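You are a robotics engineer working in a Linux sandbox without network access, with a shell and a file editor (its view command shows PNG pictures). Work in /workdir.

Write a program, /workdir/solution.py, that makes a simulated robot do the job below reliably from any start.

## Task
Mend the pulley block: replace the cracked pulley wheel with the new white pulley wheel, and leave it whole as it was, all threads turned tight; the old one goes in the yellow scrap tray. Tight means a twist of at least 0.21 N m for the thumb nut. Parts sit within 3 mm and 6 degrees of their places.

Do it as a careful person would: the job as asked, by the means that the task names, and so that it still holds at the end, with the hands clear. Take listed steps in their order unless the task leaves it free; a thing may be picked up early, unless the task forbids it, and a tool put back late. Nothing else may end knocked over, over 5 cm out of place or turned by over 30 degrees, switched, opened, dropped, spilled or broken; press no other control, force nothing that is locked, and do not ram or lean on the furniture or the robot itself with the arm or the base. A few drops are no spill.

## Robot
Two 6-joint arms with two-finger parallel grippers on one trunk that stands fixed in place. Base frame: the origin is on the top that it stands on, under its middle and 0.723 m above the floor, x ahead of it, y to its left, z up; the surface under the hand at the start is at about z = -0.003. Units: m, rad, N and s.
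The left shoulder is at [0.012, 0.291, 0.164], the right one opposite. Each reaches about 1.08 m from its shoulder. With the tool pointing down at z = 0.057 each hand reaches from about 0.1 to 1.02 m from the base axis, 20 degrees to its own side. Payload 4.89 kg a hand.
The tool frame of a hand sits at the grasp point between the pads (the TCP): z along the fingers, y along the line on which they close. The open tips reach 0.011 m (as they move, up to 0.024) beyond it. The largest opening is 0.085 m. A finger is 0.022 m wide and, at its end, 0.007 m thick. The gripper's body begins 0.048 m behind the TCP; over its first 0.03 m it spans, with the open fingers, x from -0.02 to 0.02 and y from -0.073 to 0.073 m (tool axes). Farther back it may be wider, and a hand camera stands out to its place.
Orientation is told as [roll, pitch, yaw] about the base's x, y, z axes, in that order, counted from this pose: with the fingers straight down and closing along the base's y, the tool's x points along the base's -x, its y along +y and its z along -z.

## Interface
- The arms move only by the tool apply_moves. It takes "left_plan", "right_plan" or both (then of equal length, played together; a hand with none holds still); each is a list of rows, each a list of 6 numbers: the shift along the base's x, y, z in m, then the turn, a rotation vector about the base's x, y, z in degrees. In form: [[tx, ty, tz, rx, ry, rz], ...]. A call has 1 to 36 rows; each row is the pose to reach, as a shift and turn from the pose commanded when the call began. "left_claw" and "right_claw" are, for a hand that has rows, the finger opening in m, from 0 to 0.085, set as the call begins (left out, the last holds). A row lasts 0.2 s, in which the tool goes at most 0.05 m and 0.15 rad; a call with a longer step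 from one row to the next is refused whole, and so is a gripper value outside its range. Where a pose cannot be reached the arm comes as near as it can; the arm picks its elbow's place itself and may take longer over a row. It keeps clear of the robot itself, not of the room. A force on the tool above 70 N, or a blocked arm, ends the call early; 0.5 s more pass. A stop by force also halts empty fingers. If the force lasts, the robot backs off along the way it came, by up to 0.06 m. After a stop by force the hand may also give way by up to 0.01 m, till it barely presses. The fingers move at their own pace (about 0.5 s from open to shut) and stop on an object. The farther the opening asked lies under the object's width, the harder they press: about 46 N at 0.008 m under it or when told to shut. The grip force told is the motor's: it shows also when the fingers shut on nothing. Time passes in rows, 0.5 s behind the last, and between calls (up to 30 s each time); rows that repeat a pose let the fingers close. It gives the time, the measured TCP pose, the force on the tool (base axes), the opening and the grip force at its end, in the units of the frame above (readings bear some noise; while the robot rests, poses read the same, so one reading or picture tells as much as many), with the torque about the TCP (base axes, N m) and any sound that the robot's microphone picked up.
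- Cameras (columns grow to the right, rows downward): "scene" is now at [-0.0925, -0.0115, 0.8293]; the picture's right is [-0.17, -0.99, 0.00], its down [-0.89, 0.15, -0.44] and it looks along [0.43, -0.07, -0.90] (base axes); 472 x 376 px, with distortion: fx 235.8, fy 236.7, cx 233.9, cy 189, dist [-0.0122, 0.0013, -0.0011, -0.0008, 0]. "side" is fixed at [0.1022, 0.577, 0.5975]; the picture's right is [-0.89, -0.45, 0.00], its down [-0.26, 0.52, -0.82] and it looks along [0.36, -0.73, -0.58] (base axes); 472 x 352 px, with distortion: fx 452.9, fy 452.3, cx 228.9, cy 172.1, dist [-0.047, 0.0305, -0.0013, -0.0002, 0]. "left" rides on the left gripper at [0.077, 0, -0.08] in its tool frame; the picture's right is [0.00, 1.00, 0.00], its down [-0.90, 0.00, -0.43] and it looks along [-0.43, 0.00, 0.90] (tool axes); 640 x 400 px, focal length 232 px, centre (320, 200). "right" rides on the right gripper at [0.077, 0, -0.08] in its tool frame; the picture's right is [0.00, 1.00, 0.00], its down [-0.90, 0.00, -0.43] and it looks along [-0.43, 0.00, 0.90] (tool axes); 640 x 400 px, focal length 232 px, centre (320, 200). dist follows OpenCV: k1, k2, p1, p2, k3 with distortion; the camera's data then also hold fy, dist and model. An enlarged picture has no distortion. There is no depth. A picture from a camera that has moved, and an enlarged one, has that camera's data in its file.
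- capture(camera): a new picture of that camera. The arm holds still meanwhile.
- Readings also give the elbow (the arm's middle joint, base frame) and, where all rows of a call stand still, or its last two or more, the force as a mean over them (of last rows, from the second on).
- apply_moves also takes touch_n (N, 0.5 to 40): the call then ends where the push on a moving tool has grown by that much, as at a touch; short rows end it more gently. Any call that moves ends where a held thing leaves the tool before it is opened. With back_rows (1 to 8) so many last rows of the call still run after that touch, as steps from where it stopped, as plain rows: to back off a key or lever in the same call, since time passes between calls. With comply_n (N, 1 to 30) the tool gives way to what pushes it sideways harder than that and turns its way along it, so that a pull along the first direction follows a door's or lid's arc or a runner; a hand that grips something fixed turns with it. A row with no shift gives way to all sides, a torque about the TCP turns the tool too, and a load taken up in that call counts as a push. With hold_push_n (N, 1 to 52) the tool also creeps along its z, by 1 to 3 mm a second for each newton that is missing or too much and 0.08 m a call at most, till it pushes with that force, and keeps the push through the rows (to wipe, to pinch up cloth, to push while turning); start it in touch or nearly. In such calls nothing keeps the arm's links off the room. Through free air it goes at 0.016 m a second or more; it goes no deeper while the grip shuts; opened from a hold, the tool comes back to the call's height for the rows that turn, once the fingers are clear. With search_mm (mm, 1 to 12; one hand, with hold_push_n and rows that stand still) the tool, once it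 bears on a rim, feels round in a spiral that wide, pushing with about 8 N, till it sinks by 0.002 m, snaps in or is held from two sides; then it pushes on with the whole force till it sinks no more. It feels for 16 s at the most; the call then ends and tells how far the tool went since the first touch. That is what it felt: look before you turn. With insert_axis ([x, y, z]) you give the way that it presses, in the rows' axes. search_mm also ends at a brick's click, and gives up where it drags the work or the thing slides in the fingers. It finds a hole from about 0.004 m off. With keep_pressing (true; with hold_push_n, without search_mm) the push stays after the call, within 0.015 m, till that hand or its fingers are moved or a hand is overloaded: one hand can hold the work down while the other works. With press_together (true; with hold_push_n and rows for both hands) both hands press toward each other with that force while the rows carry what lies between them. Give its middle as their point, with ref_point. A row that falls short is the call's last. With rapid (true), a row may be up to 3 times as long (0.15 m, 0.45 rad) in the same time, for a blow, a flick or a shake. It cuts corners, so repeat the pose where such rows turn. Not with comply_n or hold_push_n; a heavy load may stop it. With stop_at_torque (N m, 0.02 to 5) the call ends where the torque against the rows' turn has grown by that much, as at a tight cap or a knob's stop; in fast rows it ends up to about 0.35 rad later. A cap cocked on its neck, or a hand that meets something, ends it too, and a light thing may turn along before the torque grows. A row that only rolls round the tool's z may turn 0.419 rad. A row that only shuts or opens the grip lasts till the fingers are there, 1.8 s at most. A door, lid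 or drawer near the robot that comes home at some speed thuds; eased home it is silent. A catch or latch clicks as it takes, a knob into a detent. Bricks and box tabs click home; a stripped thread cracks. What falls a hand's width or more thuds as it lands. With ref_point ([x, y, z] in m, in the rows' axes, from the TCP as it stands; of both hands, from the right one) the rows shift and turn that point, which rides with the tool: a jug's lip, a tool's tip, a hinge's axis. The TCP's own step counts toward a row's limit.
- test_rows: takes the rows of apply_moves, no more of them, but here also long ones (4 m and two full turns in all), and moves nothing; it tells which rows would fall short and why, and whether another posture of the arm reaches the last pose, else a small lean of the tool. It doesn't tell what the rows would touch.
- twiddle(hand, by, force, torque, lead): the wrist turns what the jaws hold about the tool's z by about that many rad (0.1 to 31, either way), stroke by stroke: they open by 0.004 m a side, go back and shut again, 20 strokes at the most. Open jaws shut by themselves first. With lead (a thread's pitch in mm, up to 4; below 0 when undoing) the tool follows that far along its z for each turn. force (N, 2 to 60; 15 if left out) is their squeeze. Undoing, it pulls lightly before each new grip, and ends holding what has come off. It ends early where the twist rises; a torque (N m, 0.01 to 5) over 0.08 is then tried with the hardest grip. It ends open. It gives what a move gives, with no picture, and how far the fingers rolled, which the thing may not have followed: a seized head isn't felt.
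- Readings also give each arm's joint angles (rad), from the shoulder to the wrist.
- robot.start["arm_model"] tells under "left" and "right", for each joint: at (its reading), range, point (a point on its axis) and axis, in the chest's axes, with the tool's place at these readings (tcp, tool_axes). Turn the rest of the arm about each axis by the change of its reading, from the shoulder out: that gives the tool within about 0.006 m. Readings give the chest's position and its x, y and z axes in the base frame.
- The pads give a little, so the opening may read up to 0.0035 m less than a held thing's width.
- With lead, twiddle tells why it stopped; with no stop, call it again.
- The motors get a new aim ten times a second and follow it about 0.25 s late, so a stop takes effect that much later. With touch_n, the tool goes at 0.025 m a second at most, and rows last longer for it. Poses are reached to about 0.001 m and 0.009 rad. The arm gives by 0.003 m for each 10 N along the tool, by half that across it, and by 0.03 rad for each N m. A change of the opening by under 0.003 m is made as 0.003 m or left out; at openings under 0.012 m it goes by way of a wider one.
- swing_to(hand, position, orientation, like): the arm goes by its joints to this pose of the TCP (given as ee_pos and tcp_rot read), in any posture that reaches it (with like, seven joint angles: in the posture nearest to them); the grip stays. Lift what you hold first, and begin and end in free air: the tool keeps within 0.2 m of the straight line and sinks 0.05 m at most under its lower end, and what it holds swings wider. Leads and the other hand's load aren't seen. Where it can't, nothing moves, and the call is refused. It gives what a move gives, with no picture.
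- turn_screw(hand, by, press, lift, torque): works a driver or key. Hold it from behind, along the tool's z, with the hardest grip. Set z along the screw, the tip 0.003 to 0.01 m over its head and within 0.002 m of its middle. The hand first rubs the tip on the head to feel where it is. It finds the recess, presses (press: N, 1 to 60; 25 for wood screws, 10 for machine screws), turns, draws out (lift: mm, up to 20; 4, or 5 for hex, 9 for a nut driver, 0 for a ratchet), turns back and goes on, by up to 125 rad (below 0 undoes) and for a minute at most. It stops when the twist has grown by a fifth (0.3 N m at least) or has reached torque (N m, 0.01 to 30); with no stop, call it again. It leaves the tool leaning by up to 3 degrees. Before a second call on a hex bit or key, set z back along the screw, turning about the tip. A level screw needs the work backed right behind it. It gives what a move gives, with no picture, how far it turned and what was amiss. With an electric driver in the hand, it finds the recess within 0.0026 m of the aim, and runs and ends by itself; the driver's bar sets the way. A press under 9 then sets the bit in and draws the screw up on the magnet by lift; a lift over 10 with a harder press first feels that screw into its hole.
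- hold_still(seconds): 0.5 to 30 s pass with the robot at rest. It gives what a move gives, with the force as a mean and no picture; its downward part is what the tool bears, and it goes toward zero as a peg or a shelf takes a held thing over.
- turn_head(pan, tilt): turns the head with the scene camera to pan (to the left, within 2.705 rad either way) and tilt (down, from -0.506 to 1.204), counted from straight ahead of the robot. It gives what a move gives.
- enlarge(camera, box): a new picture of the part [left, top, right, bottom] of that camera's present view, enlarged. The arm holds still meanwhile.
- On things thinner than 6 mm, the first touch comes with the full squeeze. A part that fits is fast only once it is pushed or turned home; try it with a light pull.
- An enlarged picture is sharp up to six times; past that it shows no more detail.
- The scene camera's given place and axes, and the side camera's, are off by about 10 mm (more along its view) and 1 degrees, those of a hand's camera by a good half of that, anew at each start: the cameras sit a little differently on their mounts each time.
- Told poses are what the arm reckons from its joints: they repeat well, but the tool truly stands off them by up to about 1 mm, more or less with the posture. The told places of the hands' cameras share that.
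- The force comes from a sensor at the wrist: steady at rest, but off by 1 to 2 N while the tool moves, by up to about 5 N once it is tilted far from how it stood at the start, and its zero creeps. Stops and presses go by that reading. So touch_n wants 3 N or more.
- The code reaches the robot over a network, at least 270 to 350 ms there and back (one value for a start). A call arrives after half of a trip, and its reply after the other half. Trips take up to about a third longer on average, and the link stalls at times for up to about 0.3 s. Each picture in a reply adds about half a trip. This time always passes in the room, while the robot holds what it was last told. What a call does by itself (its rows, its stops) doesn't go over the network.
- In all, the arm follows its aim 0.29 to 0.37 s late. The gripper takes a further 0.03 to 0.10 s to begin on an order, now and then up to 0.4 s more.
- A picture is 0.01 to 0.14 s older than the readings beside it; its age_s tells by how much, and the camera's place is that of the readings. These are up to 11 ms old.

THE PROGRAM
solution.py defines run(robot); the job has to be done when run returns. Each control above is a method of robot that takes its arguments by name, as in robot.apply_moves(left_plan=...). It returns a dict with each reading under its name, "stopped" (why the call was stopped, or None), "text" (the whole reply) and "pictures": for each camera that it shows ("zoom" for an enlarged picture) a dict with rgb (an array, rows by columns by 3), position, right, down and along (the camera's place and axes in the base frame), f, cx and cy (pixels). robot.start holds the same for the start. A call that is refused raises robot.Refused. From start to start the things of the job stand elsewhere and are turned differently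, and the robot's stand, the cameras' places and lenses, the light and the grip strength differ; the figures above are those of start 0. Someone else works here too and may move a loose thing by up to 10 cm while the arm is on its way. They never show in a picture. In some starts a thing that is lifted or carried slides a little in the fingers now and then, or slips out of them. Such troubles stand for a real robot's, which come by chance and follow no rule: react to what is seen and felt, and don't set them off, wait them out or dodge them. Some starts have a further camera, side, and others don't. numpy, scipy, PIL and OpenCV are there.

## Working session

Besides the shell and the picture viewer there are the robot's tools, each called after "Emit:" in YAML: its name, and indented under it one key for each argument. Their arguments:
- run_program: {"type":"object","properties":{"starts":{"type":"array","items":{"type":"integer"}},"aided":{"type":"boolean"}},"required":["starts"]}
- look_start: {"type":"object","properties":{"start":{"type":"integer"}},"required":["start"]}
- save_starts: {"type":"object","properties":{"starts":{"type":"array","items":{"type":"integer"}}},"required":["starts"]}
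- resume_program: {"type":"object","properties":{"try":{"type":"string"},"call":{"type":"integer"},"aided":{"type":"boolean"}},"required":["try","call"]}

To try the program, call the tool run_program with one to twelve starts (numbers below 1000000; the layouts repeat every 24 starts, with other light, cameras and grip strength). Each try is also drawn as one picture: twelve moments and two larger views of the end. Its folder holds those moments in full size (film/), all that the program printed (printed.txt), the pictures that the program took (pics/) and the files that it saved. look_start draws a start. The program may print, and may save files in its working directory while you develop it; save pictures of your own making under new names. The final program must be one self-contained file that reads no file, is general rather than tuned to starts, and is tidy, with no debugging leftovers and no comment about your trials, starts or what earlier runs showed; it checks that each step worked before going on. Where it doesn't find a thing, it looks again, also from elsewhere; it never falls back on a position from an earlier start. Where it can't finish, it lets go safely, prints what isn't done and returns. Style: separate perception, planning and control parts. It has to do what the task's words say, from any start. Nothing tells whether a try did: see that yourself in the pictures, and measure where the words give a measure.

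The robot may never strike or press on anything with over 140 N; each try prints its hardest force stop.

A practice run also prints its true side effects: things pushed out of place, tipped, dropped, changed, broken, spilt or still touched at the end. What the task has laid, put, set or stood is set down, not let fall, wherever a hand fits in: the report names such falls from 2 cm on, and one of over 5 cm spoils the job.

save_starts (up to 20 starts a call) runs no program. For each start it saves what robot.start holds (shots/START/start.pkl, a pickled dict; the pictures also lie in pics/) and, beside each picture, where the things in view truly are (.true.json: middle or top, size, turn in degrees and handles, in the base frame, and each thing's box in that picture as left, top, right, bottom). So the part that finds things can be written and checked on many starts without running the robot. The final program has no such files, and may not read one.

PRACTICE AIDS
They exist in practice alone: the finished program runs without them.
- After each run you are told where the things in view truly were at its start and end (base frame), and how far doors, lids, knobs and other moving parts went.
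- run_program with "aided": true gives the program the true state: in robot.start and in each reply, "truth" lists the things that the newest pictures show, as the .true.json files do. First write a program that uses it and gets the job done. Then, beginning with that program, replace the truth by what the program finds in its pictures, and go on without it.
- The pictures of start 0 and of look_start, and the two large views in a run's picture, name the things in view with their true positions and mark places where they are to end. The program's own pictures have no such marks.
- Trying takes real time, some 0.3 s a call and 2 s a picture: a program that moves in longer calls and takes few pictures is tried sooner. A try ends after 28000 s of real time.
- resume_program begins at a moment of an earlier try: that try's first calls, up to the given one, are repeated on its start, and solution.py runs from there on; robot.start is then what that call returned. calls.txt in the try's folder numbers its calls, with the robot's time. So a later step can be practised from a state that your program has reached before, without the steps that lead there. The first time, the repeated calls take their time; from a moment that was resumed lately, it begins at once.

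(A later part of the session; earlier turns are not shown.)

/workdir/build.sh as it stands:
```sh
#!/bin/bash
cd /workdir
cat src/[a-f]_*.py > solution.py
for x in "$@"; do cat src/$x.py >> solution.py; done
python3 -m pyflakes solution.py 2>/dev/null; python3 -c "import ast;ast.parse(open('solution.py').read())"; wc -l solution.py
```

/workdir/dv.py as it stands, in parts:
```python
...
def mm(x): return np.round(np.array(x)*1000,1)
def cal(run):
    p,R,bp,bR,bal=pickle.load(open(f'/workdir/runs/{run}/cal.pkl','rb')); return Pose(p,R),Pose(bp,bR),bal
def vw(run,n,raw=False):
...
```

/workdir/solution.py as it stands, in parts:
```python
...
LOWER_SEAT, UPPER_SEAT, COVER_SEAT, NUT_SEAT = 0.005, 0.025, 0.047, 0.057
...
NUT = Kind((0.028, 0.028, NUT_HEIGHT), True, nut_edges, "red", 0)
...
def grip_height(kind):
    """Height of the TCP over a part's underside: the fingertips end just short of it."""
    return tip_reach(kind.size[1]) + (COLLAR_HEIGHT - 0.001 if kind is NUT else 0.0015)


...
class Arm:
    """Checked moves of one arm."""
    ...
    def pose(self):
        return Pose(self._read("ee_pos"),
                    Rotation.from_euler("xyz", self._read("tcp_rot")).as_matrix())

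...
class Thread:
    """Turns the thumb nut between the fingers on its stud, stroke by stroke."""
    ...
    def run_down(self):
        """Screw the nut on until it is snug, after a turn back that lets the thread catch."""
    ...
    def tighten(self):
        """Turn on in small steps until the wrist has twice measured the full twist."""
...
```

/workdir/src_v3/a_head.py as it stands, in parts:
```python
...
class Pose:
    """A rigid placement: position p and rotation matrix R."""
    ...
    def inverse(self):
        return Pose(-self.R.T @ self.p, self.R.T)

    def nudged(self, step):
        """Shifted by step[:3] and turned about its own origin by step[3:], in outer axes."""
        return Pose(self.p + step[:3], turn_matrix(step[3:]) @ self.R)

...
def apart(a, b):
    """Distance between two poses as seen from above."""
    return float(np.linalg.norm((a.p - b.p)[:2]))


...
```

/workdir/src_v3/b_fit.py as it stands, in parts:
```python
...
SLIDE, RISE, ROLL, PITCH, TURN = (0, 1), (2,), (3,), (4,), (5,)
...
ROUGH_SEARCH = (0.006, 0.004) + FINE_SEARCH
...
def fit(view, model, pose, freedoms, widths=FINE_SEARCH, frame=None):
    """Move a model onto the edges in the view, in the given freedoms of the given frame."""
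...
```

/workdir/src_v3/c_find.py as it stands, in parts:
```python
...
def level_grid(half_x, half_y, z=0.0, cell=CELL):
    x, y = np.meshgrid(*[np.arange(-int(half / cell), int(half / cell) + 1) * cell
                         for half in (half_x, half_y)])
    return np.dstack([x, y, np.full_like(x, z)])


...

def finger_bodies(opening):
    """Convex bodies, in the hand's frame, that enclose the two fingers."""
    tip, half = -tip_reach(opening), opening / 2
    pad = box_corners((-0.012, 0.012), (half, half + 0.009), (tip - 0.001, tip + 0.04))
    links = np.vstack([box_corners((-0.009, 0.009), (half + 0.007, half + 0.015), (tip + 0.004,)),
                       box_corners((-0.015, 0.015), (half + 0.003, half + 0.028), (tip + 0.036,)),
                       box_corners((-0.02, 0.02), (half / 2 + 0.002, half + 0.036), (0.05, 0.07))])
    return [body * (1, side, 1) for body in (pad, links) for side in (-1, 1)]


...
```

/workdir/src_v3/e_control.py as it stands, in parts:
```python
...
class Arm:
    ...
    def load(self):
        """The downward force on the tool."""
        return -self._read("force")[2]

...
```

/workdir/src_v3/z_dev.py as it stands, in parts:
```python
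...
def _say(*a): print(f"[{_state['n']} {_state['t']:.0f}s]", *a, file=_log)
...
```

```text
truly, at the end (base frame, m): pulley wheel middle [0.313, -0.06, 0.02], turned -66.0 degrees; pulley wheel middle [0.313, -0.06, 0.04], turned -61.0 degrees; pulley cover middle [0.314, -0.06, 0.057], turned -90.0 degrees; distance sleeve middle [0.313, 0.002, 0.031], turned -90.0 degrees; distance sleeve middle [0.313, -0.122, 0.031], turned -90.0 degrees; thumb nut middle [0.314, 0.002, 0.071], turned -29.0 degrees; thumb nut middle [0.313, -0.122, 0.071], turned 14.0 degrees; cracked pulley wheel middle [0.443, 0.074, 0.019], turned -91.0 degrees; yellow scrap tray top [0.443, 0.075, 0.009], turned -90.0 degrees; orange sock middle [0.55, -0.386, 0.015], its own corners (two of the hem, then the upper outer ends) [[0.467, -0.426, 0.006], [0.565, -0.411, 0.022], [0.547, -0.397, 0.002], [0.559, -0.342, 0.001]], the middle of its top edge [0.556, -0.334, 0.026], 38% lying open; pulley plate middle [0.313, -0.06, 0.041], turned -90.0 degrees; sock tray middle [0.534, -0.385, 0.009], turned -90.0 degrees; orange sock middle [0.311, -0.414, 0.025], its own corners (two of the hem, then the upper outer ends) [[0.28, -0.464, 0.006], [0.344, -0.376, 0.004], [0.308, -0.356, 0.002], [0.362, -0.38, 0.01]], the middle of its top edge [0.338, -0.447, 0.028], 28% lying open; pulley block board middle [0.383, -0.06, 0.004], turned -90.0 degrees; linen tray middle [0.314, -0.41, 0.009], turned -90.0 degrees; scrap tray middle [0.443, 0.075, 0.018], turned -90.0 degrees
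Trying again: the right thumb nut is not in the fingers.
Trying again: the new wheel is not on its seat.
Trying again: the cover did not come up.
The left thumb nut is tightened to 0.32 N m.
The right thumb nut is tightened to 0.39 N m.
The pulley block is mended.

start 107: the program ran to its end; ended at 884 s after 478 calls; force stops 0; side effects: none; picture: runs/021_start107/film.png
truly, at the start (base frame, m): pulley wheel middle [0.395, -0.064, 0.01], turned -92.0 degrees; pulley wheel middle [0.326, 0.007, 0.035], turned -96.0 degrees; pulley cover middle [0.326, 0.007, 0.052], turned -96.0 degrees; distance sleeve middle [0.333, 0.069, 0.026], turned -96.0 degrees; distance sleeve middle [0.319, -0.055, 0.026], turned -96.0 degrees; thumb nut middle [0.333, 0.069, 0.066], turned -96.0 degrees; thumb nut middle [0.319, -0.055, 0.066], turned -96.0 degrees; cracked pulley wheel middle [0.326, 0.007, 0.015], turned -96.0 degrees; yellow scrap tray top [0.471, 0.126, 0.004], turned -96.0 degrees; pulley block leaflet middle [0.664, -0.031, 0.124], turned -96.0 degrees; napkin middle [0.634, 0.312, 0.008], its own corners [[0.665, 0.28, -0.003], [0.568, 0.277, -0.008], [0.576, 0.363, 0.035], [0.676, 0.304, -0.008]], 25% lying open; orange sock middle [0.524, -0.344, 0.01], its own corners (two of the hem, then the upper outer ends) [[0.437, -0.375, 0.001], [0.536, -0.371, 0.018], [0.52, -0.354, -0.003], [0.538, -0.301, -0.003]], the middle of its top edge [0.536, -0.293, 0.022], 38% lying open; sock tray middle [0.508, -0.341, 0.004], turned -96.0 degrees; scrap tray middle [0.471, 0.126, 0.013], turned -96.0 degrees; face cloth middle [0.493, 0.335, 0.015], its own corners [[0.509, 0.281, 0.02], [0.459, 0.335, -0.006], [0.474, 0.274, -0.003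], [0.6, 0.334, -0.006]], 24% lying open; pulley block board middle [0.396, -0.001, -0.001], turned -96.0 degrees
truly, at the end (base frame, m): pulley wheel middle [0.326, 0.006, 0.015], turned -168.0 degrees; pulley wheel middle [0.326, 0.006, 0.035], turned -99.0 degrees; pulley cover middle [0.326, 0.006, 0.052], turned -97.0 degrees; distance sleeve middle [0.333, 0.067, 0.026], turned -97.0 degrees; distance sleeve middle [0.318, -0.056, 0.026], turned -97.0 degrees; thumb nut middle [0.333, 0.067, 0.066], turned -46.0 degrees; thumb nut middle [0.318, -0.056, 0.066], turned -50.0 degrees; cracked pulley wheel middle [0.47, 0.125, 0.014], turned -96.0 degrees; yellow scrap tray top [0.47, 0.126, 0.004], turned -96.0 degrees; orange sock middle [0.524, -0.344, 0.01], its own corners (two of the hem, then the upper outer ends) [[0.437, -0.375, 0.001], [0.536, -0.371, 0.018], [0.52, -0.354, -0.003], [0.538, -0.301, -0.003]], the middle of its top edge [0.536, -0.293, 0.022], 38% lying open; pulley plate middle [0.326, 0.006, 0.036], turned -97.0 degrees; sock tray middle [0.508, -0.341, 0.004], turned -96.0 degrees; pulley block board middle [0.395, -0.001, -0.001], turned -96.0 degrees; orange sock middle [0.284, -0.344, 0.02], its own corners (two of the hem, then the upper outer ends) [[0.246, -0.39, 0.001], [0.321, -0.311, -0.001], [0.287, -0.286, -0.003], [0.338, -0.316, 0.006]], the middle of its top edge [0.306, -0.38, 0.023], 28% lying open; scrap tray middle [0.47, 0.126, 0.013], turned -96.0 degrees; linen tray middle [0.287, -0.341, 0.004], turned -96.0 degrees
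Trying again: the fingers met something on their way to the wheel.
Trying again: the wheel did not come up.
The left thumb nut is tightened to 0.35 N m.
The right thumb nut is tightened to 0.36 N m.
The pulley block is mended.

start 108: the program ran to its end; ended at 930 s after 471 calls; force stops 0; side effects: none; picture: runs/021_start108/film.png
truly, at the start (base frame, m): pulley wheel middle [0.243, -0.12, 0.018], turned -116.0 degrees; pulley wheel middle [0.303, 0.043, 0.043], turned -90.0 degrees; pulley cover middle [0.303, 0.043, 0.06], turned -90.0 degrees; distance sleeve middle [0.303, 0.105, 0.034], turned -90.0 degrees; distance sleeve middle [0.303, -0.019, 0.034], turned -90.0 degrees; thumb nut middle [0.303, 0.105, 0.073], turned -90.0 degrees; thumb nut middle [0.303, -0.019, 0.073], turned -90.0 degrees; cracked pulley wheel middle [0.303, 0.043, 0.023], turned -90.0 degrees; yellow scrap tray top [0.433, 0.178, 0.012], turned -90.0 degrees; orange sock middle [0.538, -0.283, 0.018], its own corners (two of the hem, then the upper outer ends) [[0.455, -0.323, 0.009], [0.553, -0.309, 0.025], [0.535, -0.294, 0.004], [0.547, -0.239, 0.004]], the middle of its top edge [0.544, -0.231, 0.029], 38% lying open; sock tray middle [0.522, -0.282, 0.011], turned -90.0 degrees; face cloth middle [0.433, 0.388, 0.023], its own corners [[0.454, 0.336, 0.027], [0.399, 0.385, 0.002], [0.42, 0.325, 0.005], [0.539, 0.398, 0.001]], 24% lying open; scrap tray middle [0.433, 0.178, 0.02], turned -90.0 degrees; napkin middle [0.576, 0.381, 0.016], its own corners [[0.61, 0.352, 0.004], [0.514, 0.338, -0.001], [0.512, 0.424, 0.043], [0.617, 0.377, -0.001]], 25% lying open; pulley block leaflet middle [0.642, 0.043, 0.132], turned -90.0 degrees; orange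 sock middle [0.299, -0.31, 0.027], its own corners (two of the hem, then the upper outer ends) [[0.267, -0.36, 0.009], [0.332, -0.273, 0.007], [0.296, -0.252, 0.005], [0.35, -0.276, 0.013]], the middle of its top edge [0.325, -0.344, 0.031], 28% lying open
truly, at the end (base frame, m): pulley wheel middle [0.303, 0.044, 0.023], turned -116.0 degrees; pulley wheel middle [0.303, 0.044, 0.043], turned -46.0 degrees; pulley cover middle [0.303, 0.043, 0.06], turned -91.0 degrees; distance sleeve middle [0.304, 0.106, 0.034], turned -91.0 degrees; distance sleeve middle [0.302, -0.018, 0.034], turned -91.0 degrees; thumb nut middle [0.304, 0.106, 0.073], turned -40.0 degrees; thumb nut middle [0.302, -0.018, 0.073], turned -69.0 degrees; cracked pulley wheel middle [0.433, 0.178, 0.022], turned -89.0 degrees; yellow scrap tray top [0.433, 0.178, 0.012], turned -90.0 degrees; pulley plate middle [0.303, 0.044, 0.043], turned -91.0 degrees; orange sock middle [0.538, -0.283, 0.018], its own corners (two of the hem, then the upper outer ends) [[0.455, -0.323, 0.009], [0.553, -0.309, 0.025], [0.535, -0.294, 0.004], [0.547, -0.239, 0.004]], the middle of its top edge [0.544, -0.231, 0.029], 38% lying open; pulley block board middle [0.373, 0.044, 0.006], turned -90.0 degrees; sock tray middle [0.522, -0.282, 0.011], turned -90.0 degrees; orange sock middle [0.299, -0.31, 0.027], its own corners (two of the hem, then the upper outer ends) [[0.267, -0.36, 0.009], [0.332, -0.273, 0.007], [0.296, -0.252, 0.005], [0.35, -0.276, 0.013]], the middle of its top edge [0.325, -0.344, 0.031], 28% lying open; scrap tray middle [0.433, 0.178, 0.02], turned -90.0 degrees; linen tray middle [0.302, -0.307, 0.011], turned -90.0 degrees
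The left thumb nut is tightened to 0.36 N m.
Trying again: the right thumb nut has moved.
The right thumb nut is tightened to 0.35 N m.
The pulley block is mended.

start 109: the program ran to its end; ended at 846 s after 440 calls; force stops 0; side effects: none; picture: runs/021_start109/film.png
truly, at the start (base frame, m): pulley wheel middle [0.364, -0.084, 0.013], turned 145.0 degrees; pulley wheel middle [0.275, -0.07, 0.038], turned -91.0 degrees; pulley cover middle [0.275, -0.07, 0.055], turned -91.0 degrees; distance sleeve middle [0.276, -0.008, 0.029], turned -91.0 degrees; thumb nut middle [0.276, -0.008, 0.068], turned -91.0 degrees; thumb nut middle [0.274, -0.132, 0.068], turned -91.0 degrees; cracked pulley wheel middle [0.275, -0.07, 0.018], turned -91.0 degrees; yellow scrap tray top [0.408, 0.062, 0.007], turned -91.0 degrees; pulley block leaflet middle [0.614, -0.077, 0.126], turned -91.0 degrees; orange sock middle [0.504, -0.401, 0.013], its own corners (two of the hem, then the upper outer ends) [[0.42, -0.439, 0.003], [0.518, -0.427, 0.02], [0.501, -0.412, -0.001], [0.514, -0.357, -0.001]], the middle of its top edge [0.511, -0.349, 0.024], 38% lying open; sock tray middle [0.488, -0.399, 0.006], turned -91.0 degrees; scrap tray middle [0.408, 0.062, 0.015], turned -91.0 degrees; napkin middle [0.554, 0.262, 0.01], its own corners [[0.588, 0.233, -0.001], [0.491, 0.221, -0.006], [0.491, 0.307, 0.038], [0.596, 0.258, -0.006]], 25% lying open; orange sock middle [0.264, -0.423, 0.022], its own corners (two of the hem, then the upper outer ends) [[0.231, -0.472, 0.003], [0.298, -0.387, 0.002], [0.262, -0.365, -0.001], [0.316, -0.39, 0.008]], the middle of its top edge [0.29, -0.457, 0.026], 28% lying open; linen tray middle [0.267,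 -0.42, 0.006], turned -91.0 degrees; face cloth middle [0.411, 0.272, 0.018], its own corners [[0.432, 0.22, 0.022], [0.378, 0.27, -0.003], [0.397, 0.21, 0.0], [0.517, 0.28, -0.004]], 24% lying open
truly, at the end (base frame, m): pulley wheel middle [0.274, -0.069, 0.018], turned -155.0 degrees; pulley wheel middle [0.275, -0.069, 0.038], turned -91.0 degrees; pulley cover middle [0.275, -0.07, 0.055], turned -92.0 degrees; distance sleeve middle [0.277, -0.007, 0.029], turned -92.0 degrees; thumb nut middle [0.277, -0.007, 0.068], turned -2.0 degrees; thumb nut middle [0.273, -0.131, 0.068], turned 2.0 degrees; cracked pulley wheel middle [0.407, 0.062, 0.017], turned -91.0 degrees; yellow scrap tray top [0.408, 0.063, 0.007], turned -91.0 degrees; orange sock middle [0.504, -0.401, 0.013], its own corners (two of the hem, then the upper outer ends) [[0.42, -0.439, 0.003], [0.518, -0.427, 0.02], [0.501, -0.412, -0.001], [0.514, -0.357, -0.001]], the middle of its top edge [0.511, -0.349, 0.024], 38% lying open; sock tray middle [0.488, -0.399, 0.006], turned -91.0 degrees; pulley plate middle [0.275, -0.069, 0.038], turned -92.0 degrees; pulley block board middle [0.345, -0.071, 0.001], turned -91.0 degrees; orange sock middle [0.264, -0.423, 0.022], its own corners (two of the hem, then the upper outer ends) [[0.231, -0.472, 0.003], [0.298, -0.387, 0.002], [0.262, -0.365, -0.001], [0.316, -0.39, 0.008]], the middle of its top edge [0.29, -0.457, 0.026], 28% lying open; scrap tray middle [0.408, 0.063, 0.015], turned -91.0 degrees; linen tray middle [0.267, -0.42, 0.006], turned -91.0 degrees; pulley block leaflet middle [0.614, -0.077, 0.126], turned -91.0 degrees
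The left thumb nut is tightened to 0.32 N m.
The right thumb nut is tightened to 0.30 N m.
The pulley block is mended.

start 110: the program ran to its end; ended at 857 s after 449 calls; force stops 0; side effects: none; picture: runs/021_start110/film.png
truly, at the start (base frame, m): pulley wheel middle [0.282, 0.06, 0.018], turned 96.0 degrees; pulley wheel middle [0.282, -0.09, 0.043], turned -90.0 degrees; pulley cover middle [0.282, -0.09, 0.06], turned -90.0 degrees; distance sleeve middle [0.282, -0.028, 0.034], turned -90.0 degrees; thumb nut middle [0.282, -0.028, 0.073], turned -90.0 degrees; thumb nut middle [0.281, -0.152, 0.073], turned -90.0 degrees; cracked pulley wheel middle [0.282, -0.09, 0.023], turned -90.0 degrees; yellow scrap tray top [0.413, 0.044, 0.012], turned -90.0 degrees; pulley block leaflet middle [0.621, -0.092, 0.131], turned -90.0 degrees; orange sock middle [0.516, -0.418, 0.017], its own corners (two of the hem, then the upper outer ends) [[0.432, -0.457, 0.008], [0.53, -0.443, 0.025], [0.512, -0.429, 0.004], [0.525, -0.374, 0.004]], the middle of its top edge [0.522, -0.366, 0.029], 38% lying open; sock tray middle [0.499, -0.416, 0.011], turned -90.0 degrees; scrap tray middle [0.413, 0.044, 0.02], turned -90.0 degrees; napkin middle [0.556, 0.246, 0.015], its own corners [[0.59, 0.217, 0.004], [0.494, 0.204, -0.001], [0.493, 0.29, 0.042], [0.598, 0.242, -0.001]], 25% lying open; face cloth middle [0.413, 0.254, 0.023], its own corners [[0.435, 0.202, 0.027], [0.38, 0.251, 0.001], [0.4, 0.191, 0.005], [0.519, 0.264, 0.001]], 24% lying open; pulley block board middle [0.352, -0.09, 0.006], turned -90.0 degrees; orange sock middle [0.276, -0.443, 0.027], its own corners (two of the hem, then the upper outer ends) [[0.244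, -0.493, 0.008], [0.31, -0.406, 0.007], [0.273, -0.385, 0.004], [0.327, -0.41, 0.013]], the middle of its top edge [0.302, -0.477, 0.03], 28% lying open
truly, at the end (base frame, m): pulley wheel middle [0.281, -0.089, 0.023], turned 95.0 degrees; pulley wheel middle [0.281, -0.089, 0.043], turned -46.0 degrees; pulley cover middle [0.282, -0.089, 0.06], turned -91.0 degrees; distance sleeve middle [0.282, -0.027, 0.034], turned -91.0 degrees; distance sleeve middle [0.28, -0.151, 0.034], turned -91.0 degrees; thumb nut middle [0.282, -0.027, 0.073], turned -14.0 degrees; thumb nut middle [0.281, -0.151, 0.073], turned 92.0 degrees; cracked pulley wheel middle [0.413, 0.044, 0.022], turned -91.0 degrees; yellow scrap tray top [0.413, 0.044, 0.012], turned -90.0 degrees; orange sock middle [0.516, -0.418, 0.017], its own corners (two of the hem, then the upper outer ends) [[0.432, -0.457, 0.008], [0.53, -0.443, 0.025], [0.512, -0.429, 0.004], [0.525, -0.374, 0.004]], the middle of its top edge [0.522, -0.366, 0.029], 38% lying open; sock tray middle [0.499, -0.416, 0.011], turned -90.0 degrees; pulley plate middle [0.281, -0.089, 0.043], turned -91.0 degrees; pulley block board middle [0.352, -0.09, 0.006], turned -90.0 degrees; orange sock middle [0.276, -0.443, 0.027], its own corners (two of the hem, then the upper outer ends) [[0.244, -0.493, 0.008], [0.31, -0.406, 0.007], [0.273, -0.385, 0.004], [0.327, -0.41, 0.013]], the middle of its top edge [0.302, -0.477, 0.03], 28% lying open; scrap tray middle [0.413, 0.044, 0.02], turned -90.0 degrees; linen tray middle [0.279, -0.44, 0.011], turned -90.0 degrees
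Trying again: the wheel did not come up.
The left thumb nut is tightened to 0.36 N m.
The right thumb nut is tightened to 0.33 N m.
The pulley block is mended.

start 111: the program ran to its end; ended at 882 s after 477 calls; force stops 0; side effects: none; picture: runs/021_start111/film.png
truly, at the start (base frame, m): pulley wheel middle [0.23, -0.103, 0.014], turned 60.0 degrees; pulley wheel middle [0.325, -0.047, 0.039], turned -86.0 degrees; pulley cover middle [0.325, -0.047, 0.056], turned -86.0 degrees; distance sleeve middle [0.321, 0.015, 0.03], turned -86.0 degrees; thumb nut middle [0.321, 0.015, 0.069], turned -86.0 degrees; thumb nut middle [0.329, -0.109, 0.069], turned -86.0 degrees; cracked pulley wheel middle [0.325, -0.047, 0.019], turned -86.0 degrees; yellow scrap tray top [0.446, 0.096, 0.008], turned -86.0 degrees; orange sock middle [0.582, -0.358, 0.014], its own corners (two of the hem, then the upper outer ends) [[0.501, -0.403, 0.005], [0.598, -0.382, 0.021], [0.579, -0.369, 0.001], [0.588, -0.313, 0.0]], the middle of its top edge [0.584, -0.306, 0.025], 38% lying open; sock tray middle [0.565, -0.358, 0.008], turned -86.0 degrees; pulley block leaflet middle [0.664, -0.026, 0.128], turned -86.0 degrees; orange sock middle [0.345, -0.4, 0.024], its own corners (two of the hem, then the upper outer ends) [[0.316, -0.452, 0.005], [0.375, -0.361, 0.003], [0.338, -0.343, 0.001], [0.393, -0.363, 0.009]], the middle of its top edge [0.373, -0.432, 0.027], 28% lying open; scrap tray middle [0.446, 0.096, 0.017], turned -86.0 degrees; linen tray middle [0.347, -0.397, 0.008], turned -86.0 degrees; napkin middle [0.575, 0.307, 0.012], its own corners [[0.611, 0.281, 0.0], [0.516, 0.261, -0.004], [0.509, 0.347, 0.039], [0.617, 0.307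, -0.004]], 25% lying open; face cloth middle [0.432, 0.305, 0.019], its own corners [[0.457, 0.254, 0.023], [0.399, 0.3, -0.002], [0.424, 0.242, 0.001], [0.537, 0.322, -0.002]], 24% lying open
truly, at the end (base frame, m): pulley wheel middle [0.325, -0.048, 0.019], turned 60.0 degrees; pulley wheel middle [0.325, -0.048, 0.039], turned -42.0 degrees; pulley cover middle [0.325, -0.048, 0.056], turned -87.0 degrees; distance sleeve middle [0.322, 0.015, 0.03], turned -87.0 degrees; distance sleeve middle [0.329, -0.109, 0.03], turned -87.0 degrees; thumb nut middle [0.322, 0.014, 0.069], turned -18.0 degrees; thumb nut middle [0.328, -0.11, 0.069], turned 5.0 degrees; cracked pulley wheel middle [0.446, 0.095, 0.018], turned -86.0 degrees; yellow scrap tray top [0.446, 0.096, 0.008], turned -86.0 degrees; orange sock middle [0.345, -0.4, 0.024], its own corners (two of the hem, then the upper outer ends) [[0.316, -0.452, 0.005], [0.375, -0.361, 0.003], [0.338, -0.343, 0.001], [0.393, -0.363, 0.009]], the middle of its top edge [0.373, -0.432, 0.027], 28% lying open; pulley plate middle [0.325, -0.048, 0.04], turned -87.0 degrees; orange sock middle [0.582, -0.358, 0.014], its own corners (two of the hem, then the upper outer ends) [[0.501, -0.403, 0.005], [0.598, -0.382, 0.021], [0.579, -0.369, 0.001], [0.588, -0.313, 0.0]], the middle of its top edge [0.584, -0.306, 0.025], 38% lying open; pulley block board middle [0.395, -0.043, 0.003], turned -86.0 degrees; sock tray middle [0.565, -0.358, 0.008], turned -86.0 degrees; linen tray middle [0.347, -0.397, 0.008], turned -86.0 degrees; scrap tray middle [0.446, 0.096, 0.017], turned -86.0 degrees
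Trying again: the cover did not come up.
The left thumb nut is tightened to 0.31 N m.
Trying again: the right thumb nut has moved.
The right thumb nut is tightened to 0.41 N m.
The pulley block is mended.
```

```bash
cd /workdir && md5sum solution.py && ls runs/021_start104 && ls runs/021_start104/pics | wc -l && ls runs/021_start104/pics | sed -n 1,4p && ls runs/021_start104/film && awk '$1>=355 && $1<=470' runs/021_start104/calls.txt | awk '{printf "%s:%s:%s  ", $1,$2,substr($4,1,3)}'; echo; head -c 600 runs/021_start104/printed.txt
```

```text
cb7f338b00f915d9c339115d6ba241c4  solution.py
calls.txt
film
film.png
pics
printed.txt
solution.py
530
000_left.json
000_left.png
000_right.json
000_right.png
00_0s.png
01_56s.png
02_92s.png
03_161s.png
04_234s.png
05_367s.png
06_514s.png
07_752s.png
08_884s.png
09_1089s.png
10_1276s.png
11_1530s.png
355:667.5:app  356:668.9:app  357:673.4:app  358:674.8:app  359:678.1:app  360:679.7:app  361:685.4:app  362:686.7:app  363:690.0:app  364:691.3:app  365:693.2:app  366:694.8:app  367:696.3:app  368:697.7:app  369:699.6:app  370:701.1:app  371:701.5:enl  372:702.0:tes  373:707.3:app  374:707.6:enl  375:709.3:app  376:714.2:app  377:714.6:enl  378:716.3:app  379:717.6:app  380:719.6:app  381:722.1:app  382:722.5:enl  383:724.6:app  384:724.9:enl  385:726.9:app  386:727.2:enl  387:729.3:app  388:729.7:enl  389:731.8:app  390:733.4:app  391:733.7:enl  392:751.9:app  393:753.3:app  394:753.6:enl  395:756.9:app  396:758.4:app  397:759.7:app  398:761.1:app  399:762.5:app  400:764.4:app  401:766.3:app  402:768.2:app  403:770.1:app  404:772.0:app  405:774.0:app  406:775.9:app  407:777.8:app  408:779.7:app  409:781.6:app  410:783.5:app  411:785.5:app  412:787.4:app  413:789.4:app  414:791.3:app  415:793.2:app  416:795.1:app  417:797.1:app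  418:799.0:app  419:800.9:app  420:802.8:app  421:804.8:app  422:806.7:app  423:808.6:app  424:810.5:app  425:812.5:app  426:814.5:app  427:816.4:app  428:818.3:app  429:819.9:app  430:821.2:app  431:823.0:app  432:824.7:app  433:825.0:tes  434:829.2:app  435:829.5:enl  436:830.4:tes  437:831.9:app  438:832.2:enl  439:833.9:app  440:836.8:app  441:837.2:enl  442:838.9:app  443:840.3:app  444:842.2:app  445:844.0:app  446:844.3:enl  447:846.2:app  448:846.6:enl  449:848.8:app  450:849.1:enl  451:851.3:app  452:851.6:enl  453:853.4:app  454:855.3:app  455:856.9:app  456:857.2:enl  457:858.0:tes  458:859.6:app  459:859.9:enl  460:860.3:enl  461:865.0:app  462:867.8:app  463:868.2:enl  464:870.1:app  465:872.6:app  466:874.1:app  467:874.4:enl  468:875.0:tes  469:876.5:app  470:876.8:enl  
The left thumb nut is tightened to 0.36 N m.
Trying again: a thumb nut did not get tight.
Trying again: the pulley block is not in its stops.
Trying again: the pulley block is not in its stops.
Trying again: the pulley block is not in its stops.
Trying again: the pulley block is not in its stops.
Trying again: the pulley block is not in its stops.
Trying again: the pulley block is not in its stops.
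Trying again: the pulley block is not in its stops.
Trying again: the pulley block is not in its stops.
Trying again: the pulley block is not in its stops.
Trying again: the pulley block is not in i
```

```bash
cd /workdir && python3 - <<'E'
import glob,cv2,numpy as np,json
d='runs/021_start104'
calls=[l.split() for l in open(d+'/calls.txt')]
pc=[int(c[0]) for c in calls if c[3] in('enlarge','capture')]
fs=sorted(f for f in glob.glob(d+'/pics/*.png') if '/000_' not in f)
print(len(pc),len(fs),fs[:3],fs[-2:])
m=dict(zip(pc,fs))
want=[377,382,384,386,388,391,394,435,441,446,448,450]
ims=[]
for n in want:
    im=cv2.resize(cv2.imread(m[n]),(480,300)); j=json.load(open(m[n][:-3]+'json'))
    print(n,m[n][-14:],np.round(np.array(j['position'])*1000,1))
    cv2.putText(im,str(n),(5,22),0,.7,(0,255,0),2); ims.append(im)
cv2.imwrite('pics/s104.png',np.vstack([np.hstack(ims[i:i+3]) for i in range(0,12,3)]))
E
```

```text
261 261 ['runs/021_start104/pics/001_left.png', 'runs/021_start104/pics/008_zoom.png', 'runs/021_start104/pics/012_left.png'] ['runs/021_start104/pics/973_zoom.png', 'runs/021_start104/pics/977_zoom.png']
377 s/425_zoom.png [400.1 -32.6 109.7]
382 s/430_zoom.png [399.1 -32.5 202.3]
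384 s/432_zoom.png [326.8  22.2 200.9]
386 s/434_zoom.png [280.7 -42.2 201.8]
388 s/436_zoom.png [281.8 -42.5 192.1]
391 s/439_zoom.png [280.8 -42.7 179.7]
394 s/443_zoom.png [278.4 -40.4 174.3]
435 s/485_zoom.png [280.7 -44.  206.3]
441 s/492_zoom.png [288.2 -18.6 175.3]
446 s/497_zoom.png [287.1 -18.4 201.6]
448 s/499_zoom.png [327.8  21.6 202. ]
450 s/501_zoom.png [236.8  15.9 202.1]
```

View /workdir/pics/s104.png

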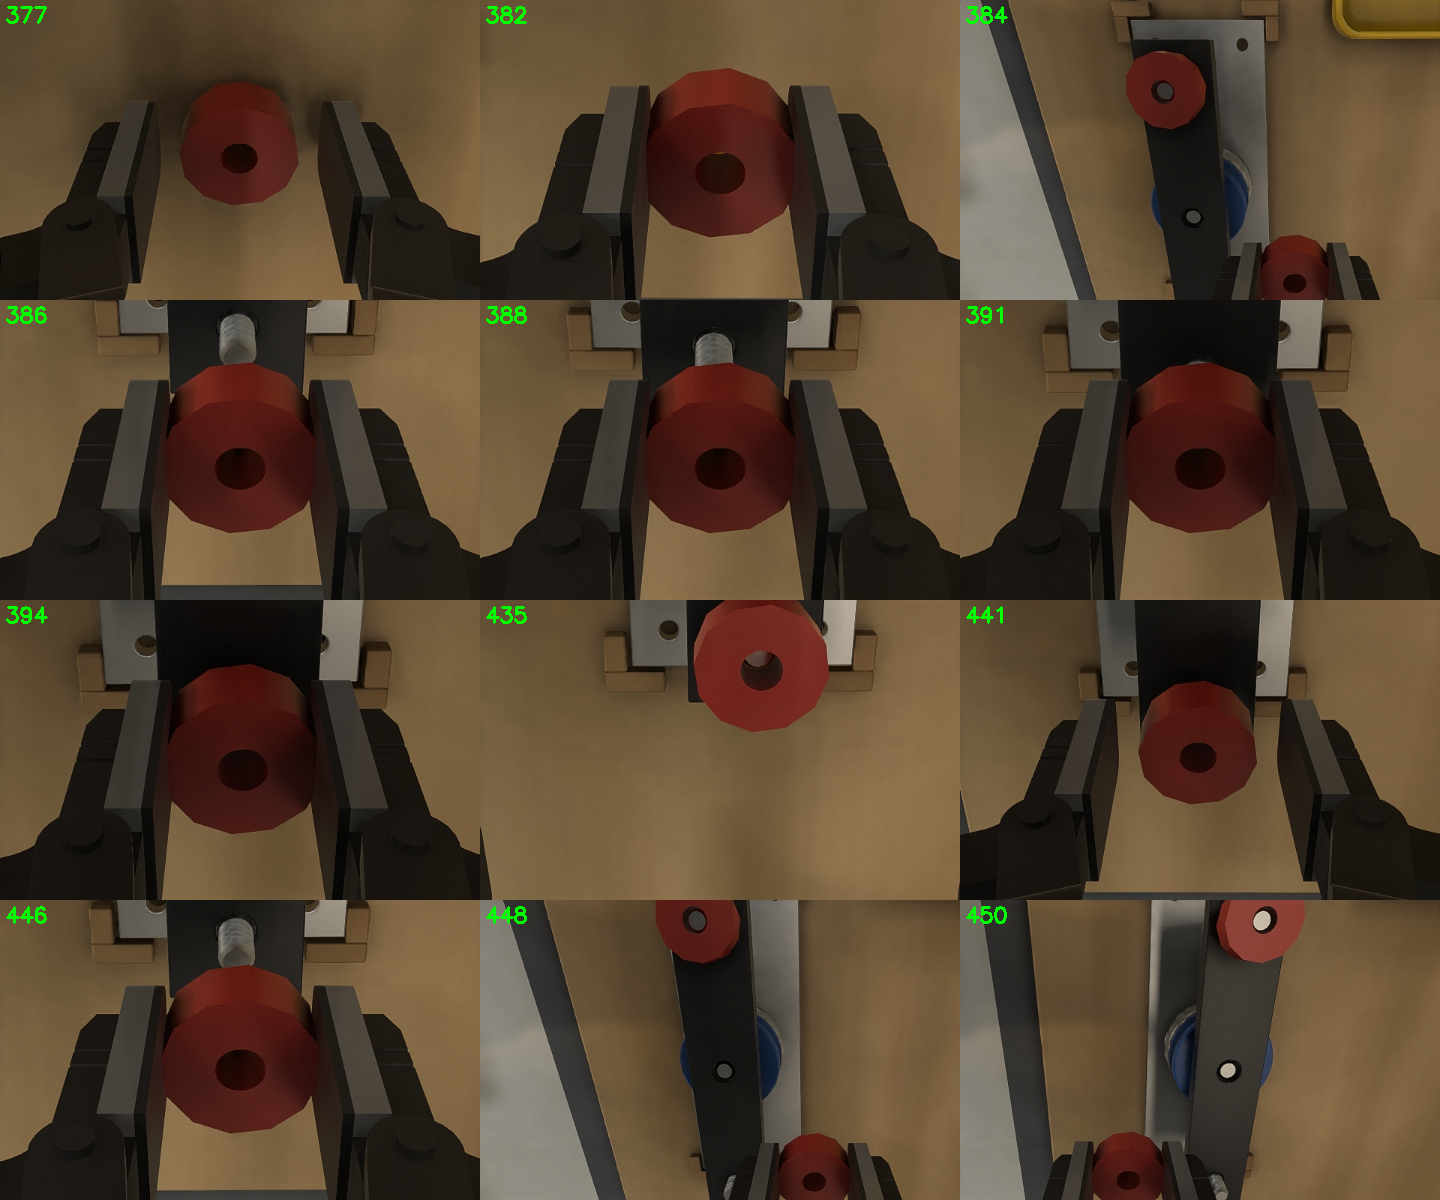

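```bash
cd /workdir && cp solution.py solution_run021.py && cat > src/z_probe.py <<'E'

# ---- dev only
def _run(robot):
    arm = Arm(robot, "left")
    def tr(tag):
        r = arm.reading if arm.reading.get("truth") and tag == "start" else robot.capture(camera="left")
        _say("TRUTH", tag, "tcp", _mm(arm.pose.p), [(t["name"][:9], _mm(t["centre"]), t.get("tilt")) for t in r["truth"] if t["name"] in ("thumb nut", "pulley plate", "distance sleeve")])
    _say("start", {k: v for k, v in robot.start.items() if k.startswith("left")})
    tr("start")
    seated = 0.0 + NUT_SEAT + grip_height(NUT)
    th = Thread(arm, seated)
    _w = arm.wind
    def wind(end): _w(end); tr("wound")
    arm.wind = wind
    th.run_down(); tr("run down")
    try: th.tighten()
    finally: tr("end")
E
./build.sh z_dev z_probe
```

```text
1787 solution.py
```

Emit:
resume_program:
  try: "021_start104"
  call: 393
  aided: true

```text
start 104: the program ran to its end; ended at 826 s after 41 calls; force stops 0; side effects: none; picture: runs/022_start104/film.png
truly, at the start (base frame, m): pulley wheel middle [0.374, -0.201, 0.01], turned 86.0 degrees; pulley wheel middle [0.284, -0.058, 0.035], turned -86.0 degrees; pulley cover middle [0.284, -0.058, 0.052], turned -86.0 degrees; distance sleeve middle [0.279, 0.004, 0.026], turned -86.0 degrees; distance sleeve middle [0.288, -0.12, 0.026], turned -86.0 degrees; thumb nut middle [0.279, 0.004, 0.066], turned -86.0 degrees; thumb nut middle [0.288, -0.12, 0.066], turned -86.0 degrees; cracked pulley wheel middle [0.284, -0.058, 0.015], turned -86.0 degrees; yellow scrap tray top [0.404, 0.086, 0.004], turned -86.0 degrees; pulley block leaflet middle [0.622, -0.034, 0.124], turned -86.0 degrees; orange sock middle [0.543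, -0.367, 0.01], its own corners (two of the hem, then the upper outer ends) [[0.463, -0.413, 0.001], [0.559, -0.391, 0.017], [0.54, -0.378, -0.003], [0.548, -0.322, -0.003]], the middle of its top edge [0.545, -0.314, 0.021], 38% lying open; sock tray middle [0.526, -0.367, 0.004], turned -86.0 degrees; scrap tray middle [0.404, 0.086, 0.013], turned -86.0 degrees; napkin middle [0.531, 0.298, 0.008], its own corners [[0.567, 0.272, -0.003], [0.472, 0.252, -0.008], [0.464, 0.337, 0.035], [0.573, 0.298, -0.008]], 25% lying open; face cloth middle [0.388, 0.295, 0.015], its own corners [[0.413, 0.245, 0.02], [0.354, 0.289, -0.006], [0.38, 0.231, -0.003], [0.493, 0.313, -0.006]], 24% lying open; pulley block board middle [0.353, -0.053, -0.001], turned -86.0 degrees
truly, at the end (base frame, m): pulley wheel middle [0.29, -0.033, 0.015], turned 85.0 degrees; pulley wheel middle [0.29, -0.033, 0.035], turned -86.0 degrees; pulley cover middle [0.29, -0.033, 0.052], turned 94.0 degrees; distance sleeve middle [0.286, 0.029, 0.026], turned -86.0 degrees; distance sleeve middle [0.294, -0.095, 0.026], turned -86.0 degrees; thumb nut middle [0.285, 0.029, 0.066], turned 9.0 degrees; thumb nut middle [0.294, -0.095, 0.073], turned 79.0 degrees; cracked pulley wheel middle [0.41, 0.108, 0.014], turned -86.0 degrees; yellow scrap tray top [0.409, 0.109, 0.004], turned -86.0 degrees; pulley plate middle [0.29, -0.033, 0.036], turned -86.0 degrees; pulley block board middle [0.359, -0.029, -0.001], turned -86.0 degrees; scrap tray middle [0.409, 0.109, 0.013], turned -86.0 degrees; orange sock middle [0.306, -0.411, 0.02], its own corners (two of the hem, then the upper outer ends) [[0.278, -0.463, 0.001], [0.336, -0.371, -0.001], [0.299, -0.353, -0.003], [0.354, -0.374, 0.005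]], the middle of its top edge [0.335, -0.443, 0.023], 28% lying open; linen tray middle [0.309, -0.407, 0.004], turned -86.0 degrees; pulley block leaflet middle [0.626, -0.033, 0.124], turned -86.0 degrees; sock tray middle [0.526, -0.367, 0.004], turned -86.0 degrees
Traceback (most recent call last):
  File "solution.py", line 1768, in run
    try: _run(_Proxy(robot))
         ~~~~^^^^^^^^^^^^^^^
  File "solution.py", line 1786, in _run
    try: th.tighten()
         ~~~~~~~~~~^^
  File "solution.py", line 1739, in g
    try: r = f(*a, **k)
             ~^^^^^^^^^
  File "solution.py", line 1154, in tighten
    raise Setback("a thumb nut did not get tight")
<run_path>.Setback: a thumb nut did not get tight

sim 824.9 real 118
```

```bash
cd /workdir && cp solution_run021.py solution.py; L=$(ls -d runs/022_*)/log.txt; wc -l $L; head -16 $L | cut -c1-330; echo ...; tail -4 $L | cut -c1-330
```

```text
57 runs/022_start104/log.txt
[0 0s] start {'left_ee_pos': [0.2862, -0.1173, 0.0928], 'left_tcp_rot': [0.019, 0.002, -1.501], 'left_force': [-0.1, -3.2, 0.1], 'left_moment': [-0.21, -0.05, 0.0], 'left_grip_width': 0.0261, 'left_grasp_force': 38.9, 'left_joint angles': [0.948, 0.354, 0.0, 1.838, 2.203, 1.588, -0.553], 'left_elbow': [0.141, 0.296, 0.563], "lef
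[0 0s] TRUTH start tcp 286.2 -117.3 92.8 [('distance ', '278.0 5.0 26.0', 0), ('distance ', '287.0 -118.0 26.0', 0), ('thumb nut', '278.0 5.0 66.0', 0), ('thumb nut', '287.0 -118.0 73.0', 0), ('pulley pl', '282.0 -56.0 36.0', 0)]
[1 756s]   mv  8 -0.0 -0.0 0.0 [-3.1, -0.5, 164.9] {} -> 285.2 -117.3 92.7 [-0.014, 0.01, 1.379] F [-0.6, -2.3, -0.5] Mz -0.02 w 0.0172 0.3 ['stopped in row 8 (left hand): the held thing left the tool; the commanded pose is now the measured one']
[2 756s] TRUTH wound tcp 285.2 -117.3 92.7 [('distance ', '285.0 28.0 26.0', 0), ('distance ', '294.0 -96.0 26.0', 0), ('thumb nut', '284.0 28.0 66.0', 0), ('thumb nut', '294.0 -96.0 73.0', 0), ('pulley pl', '289.0 -34.0 36.0', 0)]
[3 758s]   mv  12 0.0 -0.0 -0.9 [3.2, -3.4, -270.0] {'stop_at_torque': 0.12} -> 282.4 -118.0 92.7 [-0.013, -0.005, 0.559] F [-1.1, -1.1, -2.7] Mz 0.02 w 0.0168 0.1 ['stopped in row 4 (left hand): the torque grew by the amount asked; the commanded pose is now the measured one']
[4 758s] TRUTH run down tcp 282.4 -118.0 92.7 [('distance ', '286.0 28.0 27.0', 1), ('distance ', '295.0 -95.0 28.0', 1), ('thumb nut', '287.0 29.0 67.0', 1), ('thumb nut', '296.0 -95.0 74.0', 1), ('pulley pl', '290.0 -33.0 37.0', 1)]
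[5 760s]   mv  1 0.0 0.0 0.0 [0.0, 0.0, 0.0] {'left_claw': 0.036} -> 282.1 -118.2 93.8 [-0.014, -0.002, 0.574] F [-4.3, -0.1, 0.4] Mz 0.08 w 0.0363 0.1 
[6 762s]   mv  2 -0.0 0.0 0.0 [-0.4, 0.5, 45.5] {} -> 283.1 -118.1 93.8 [-0.014, 0.007, 1.37] F [-1.2, 0.4, 1.0] Mz 0.0 w 0.0359 0.1 
[7 762s] TRUTH wound tcp 283.1 -118.1 93.8 [('distance ', '286.0 28.0 26.0', 0), ('distance ', '294.0 -96.0 26.0', 0), ('thumb nut', '285.0 28.0 66.0', 0), ('thumb nut', '294.0 -95.0 73.0', 0), ('pulley pl', '290.0 -33.0 36.0', 0)]
[8 764s]   mv  1 0.0 0.0 0.0 [0.0, 0.0, 0.0] {'left_claw': 0.0} -> 283.3 -118.4 93.7 [-0.011, 0.009, 1.369] F [-0.2, -2.0, 0.4] Mz 0.0 w 0.0 34.5 
[9 765s]   mv  5 -0.0 0.0 0.0 [0.1, -0.1, -10.3] {} -> 282.7 -118.3 94.0 [-0.01, 0.009, 1.192] F [-0.4, -0.1, 0.1] Mz 0.01 w 0.0 34.5 ['stopped in row 5 (left hand): the held thing left the tool; the commanded pose is now the measured one']
[10 767s]   mv  5 -0.0 0.0 0.0 [0.1, -0.1, -10.0] {} -> 282.4 -118.5 94.0 [-0.009, 0.009, 1.017] F [-1.3, -0.2, 0.2] Mz 0.01 w 0.0 35.0 
[11 769s]   mv  5 -0.0 0.0 0.0 [0.0, -0.1, -10.0] {} -> 282.8 -118.7 93.9 [-0.014, 0.005, 0.841] F [-1.0, 0.5, 0.5] Mz 0.01 w 0.0 34.5 
[12 771s]   mv  5 -0.0 0.0 0.0 [0.1, -0.1, -10.0] {} -> 282.5 -118.8 93.7 [-0.012, 0.009, 0.666] F [-2.9, -0.2, 0.9] Mz 0.03 w 0.0 35.0 
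[13 773s]   mv  5 -0.0 0.0 0.0 [0.0, -0.1, -9.3] {} -> 282.3 -118.6 93.7 [-0.012, 0.004, 0.506] F [-2.9, -0.5, 0.1] Mz 0.02 w 0.0 35.1 
[14 775s]   mv  5 -0.0 0.0 0.0 [0.0, -0.1, -9.3] {} -> 282.6 -118.7 93.6 [-0.014, 0.0, 0.346] F [-2.7, -0.3, 0.5] Mz 0.03 w 0.0 34.6 
...
  File "solution.py", line 1154, in tighten
    raise Setback("a thumb nut did not get tight")
<run_path>.Setback: a thumb nut did not get tight
```

```bash
cd /workdir && python3 - <<'E'
p='src/c_find.py'; s=open(p).read()
old='def finger_bodies('
new='''def find_plate(view, near, reach):
    """The best fit of the block's plate within this reach of a pose."""
    places = near(level_grid(reach, reach, cell=0.012)).reshape(-1, 3)
    fits = [fit(view, plate_edges, Pose(place, near.R), SLIDE + TURN, ROUGH_SEARCH)
            for place in places] + [fit(view, plate_edges, near, SLIDE + TURN)]
    return max(fits, key=lambda found: found.score * found.share)


def finger_bodies('''
assert s.count(old)==1; open(p,'w').write(s.replace(old,new))
E
cat > t20.py <<'E'
from dv import *
rng=np.random.default_rng(1); out=[]
items=[]
for d in sorted(glob.glob('runs/01[678]_*')):
    run=os.path.basename(d)
    ns=[int(l.split()[0]) for l in open(d+'/calls.txt') if 'capture' in l]
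    items+=[(run,n) for n in ns if n>100]
rng.shuffle(items); t0=time.time(); k=0
for run,n in items:
    n=int(n); _,block,_=cal(run)
    try: v=vw(run,n)
    except Exception as e: continue
    h=block.inverse()@v.hand
    if h.p[2]<0.2 or np.linalg.norm(h.p[:2])>0.12: continue
    a=rng.uniform(0,6.28); r=rng.uniform(.015,.09)
    g=block.nudged(np.r_[r*np.cos(a),r*np.sin(a),0,0,0,rng.normal()*.04])
    t=time.time(); f=find_plate(v,g,0.1)
    cov=[t_['centre'][2]-block.p[2]>.04 for t_ in v.truth if 'cover' in t_['name']]
    print(run,n,mm(h.p),round(np.degrees(h.yaw)),cov,f"s{f.score:.2f} v{f.share:.2f} err {apart(f.pose,block)*1000:.1f} true s{fit(v,plate_edges,block,SLIDE+TURN).score:.2f} {time.time()-t:.1f}s"); k+=1
    if k>=26: break
E
python3 t20.py; grep -h "{'left_claw': 0.0}" runs/01[678]_*/log.txt | grep -o " w [0-9.]*" | sort | uniq -c | sed -n '1,3p;$p'; grep -h "stop_at_torque" runs/01[678]_*/log.txt | grep -o " w [0-9.]*" | sort | uniq -c | sed -n '1,2p;$p'
```

```text
017_start36 101 [-1.000e-01  3.040e+01  2.508e+02] 90 [np.True_] s0.75 v1.00 err 1.1 true s0.75 2.0s
018_start32 738 [-80.2  49.9 219.7] 0 [np.True_] s0.82 v1.00 err 0.8 true s0.82 2.0s
017_start31 471 [-100.6   49.5  250. ] 180 [np.True_] s0.84 v0.70 err 2.2 true s0.84 1.7s
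018_start32 684 [1.000e-01 1.192e+02 2.198e+02] 90 [np.True_] s0.67 v0.74 err 0.7 true s0.67 1.3s
017_start31 183 [ -0.3  29.9 250. ] 90 [np.True_] s0.75 v1.00 err 0.5 true s0.75 1.7s
018_start32 796 [ 49.4 -41.2 220.5] 90 [np.True_] s0.56 v1.00 err 0.6 true s0.56 1.8s
016_start38 429 [-2.00e-01  2.89e+01  2.50e+02] 90 [np.True_] s0.76 v1.00 err 0.9 true s0.76 1.3s
018_start40 361 [  0.4  31.5 250. ] 90 [np.False_] s0.96 v1.00 err 1.3 true s0.96 2.3s
018_start27 542 [  0.7  29.5 250.1] 90 [np.True_] s0.76 v1.00 err 0.6 true s0.76 2.0s
017_start34 566 [ -0.4  29.6 250.2] 90 [np.True_] s0.75 v1.00 err 0.5 true s0.75 2.0s
017_start34 212 [  0.4  29.2 250. ] 90 [np.False_] s0.98 v1.00 err 0.7 true s0.98 2.1s
016_start37 429 [  0.4  28.9 250.1] 90 [np.True_] s0.76 v1.00 err 0.5 true s0.76 1.8s
016_start37 433 [  0.4  28.9 250.1] 90 [np.True_] s0.76 v1.00 err 0.4 true s0.76 1.5s
018_start29 504 [  0.4  28.1 250.2] 90 [np.True_] s0.75 v1.00 err 1.5 true s0.75 1.7s
016_start35 439 [ -0.4  29.7 250.2] 89 [np.True_] s0.76 v1.00 err 0.3 true s0.76 2.3s
018_start24 209 [-1.000e-01  3.030e+01  2.494e+02] 90 [np.False_] s0.91 v1.00 err 0.8 true s0.91 2.3s
016_start25 471 [ -0.9  28.7 249.7] 90 [np.True_] s0.76 v1.00 err 2.1 true s0.76 2.0s
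016_start25 467 [ -1.1  28.9 249.8] 90 [np.True_] s0.76 v1.00 err 2.1 true s0.76 1.5s
018_start32 239 [-100.6   49.8  250.6] 180 [np.False_] s1.00 v0.67 err 0.9 true s1.00 1.4s
018_start32 242 [ 50.3 -39.5 219.4] 90 [np.False_] s0.87 v1.00 err 1.1 true s0.87 2.3s
017_start39 462 [ -0.5  30.7 249.4] 90 [np.True_] s0.75 v1.00 err 1.2 true s0.75 2.0s
017_start28 101 [  0.3  29.6 250. ] 90 [np.True_] s0.76 v1.00 err 0.8 true s0.76 1.9s
018_start32 269 [ 49.9 -40.  219.9] 90 [np.False_] s0.87 v1.00 err 0.9 true s0.87 2.0s
018_start29 615 [  0.3  28.7 249.9] 89 [np.True_] s0.76 v1.00 err 1.8 true s0.75 1.9s
018_start32 233 [  0.3  29.9 249.8] 90 [np.False_] s1.00 v1.00 err 0.5 true s1.00 2.3s
016_start33 437 [  0.3  29.1 249.4] 89 [np.True_] s0.75 v1.00 err 0.3 true s0.75 1.9s
      1  w 0.0255
      2  w 0.0259
      4  w 0.026
     12  w 0.0281
      4  w 0.0255
      9  w 0.0256
     16  w 0.0281
```

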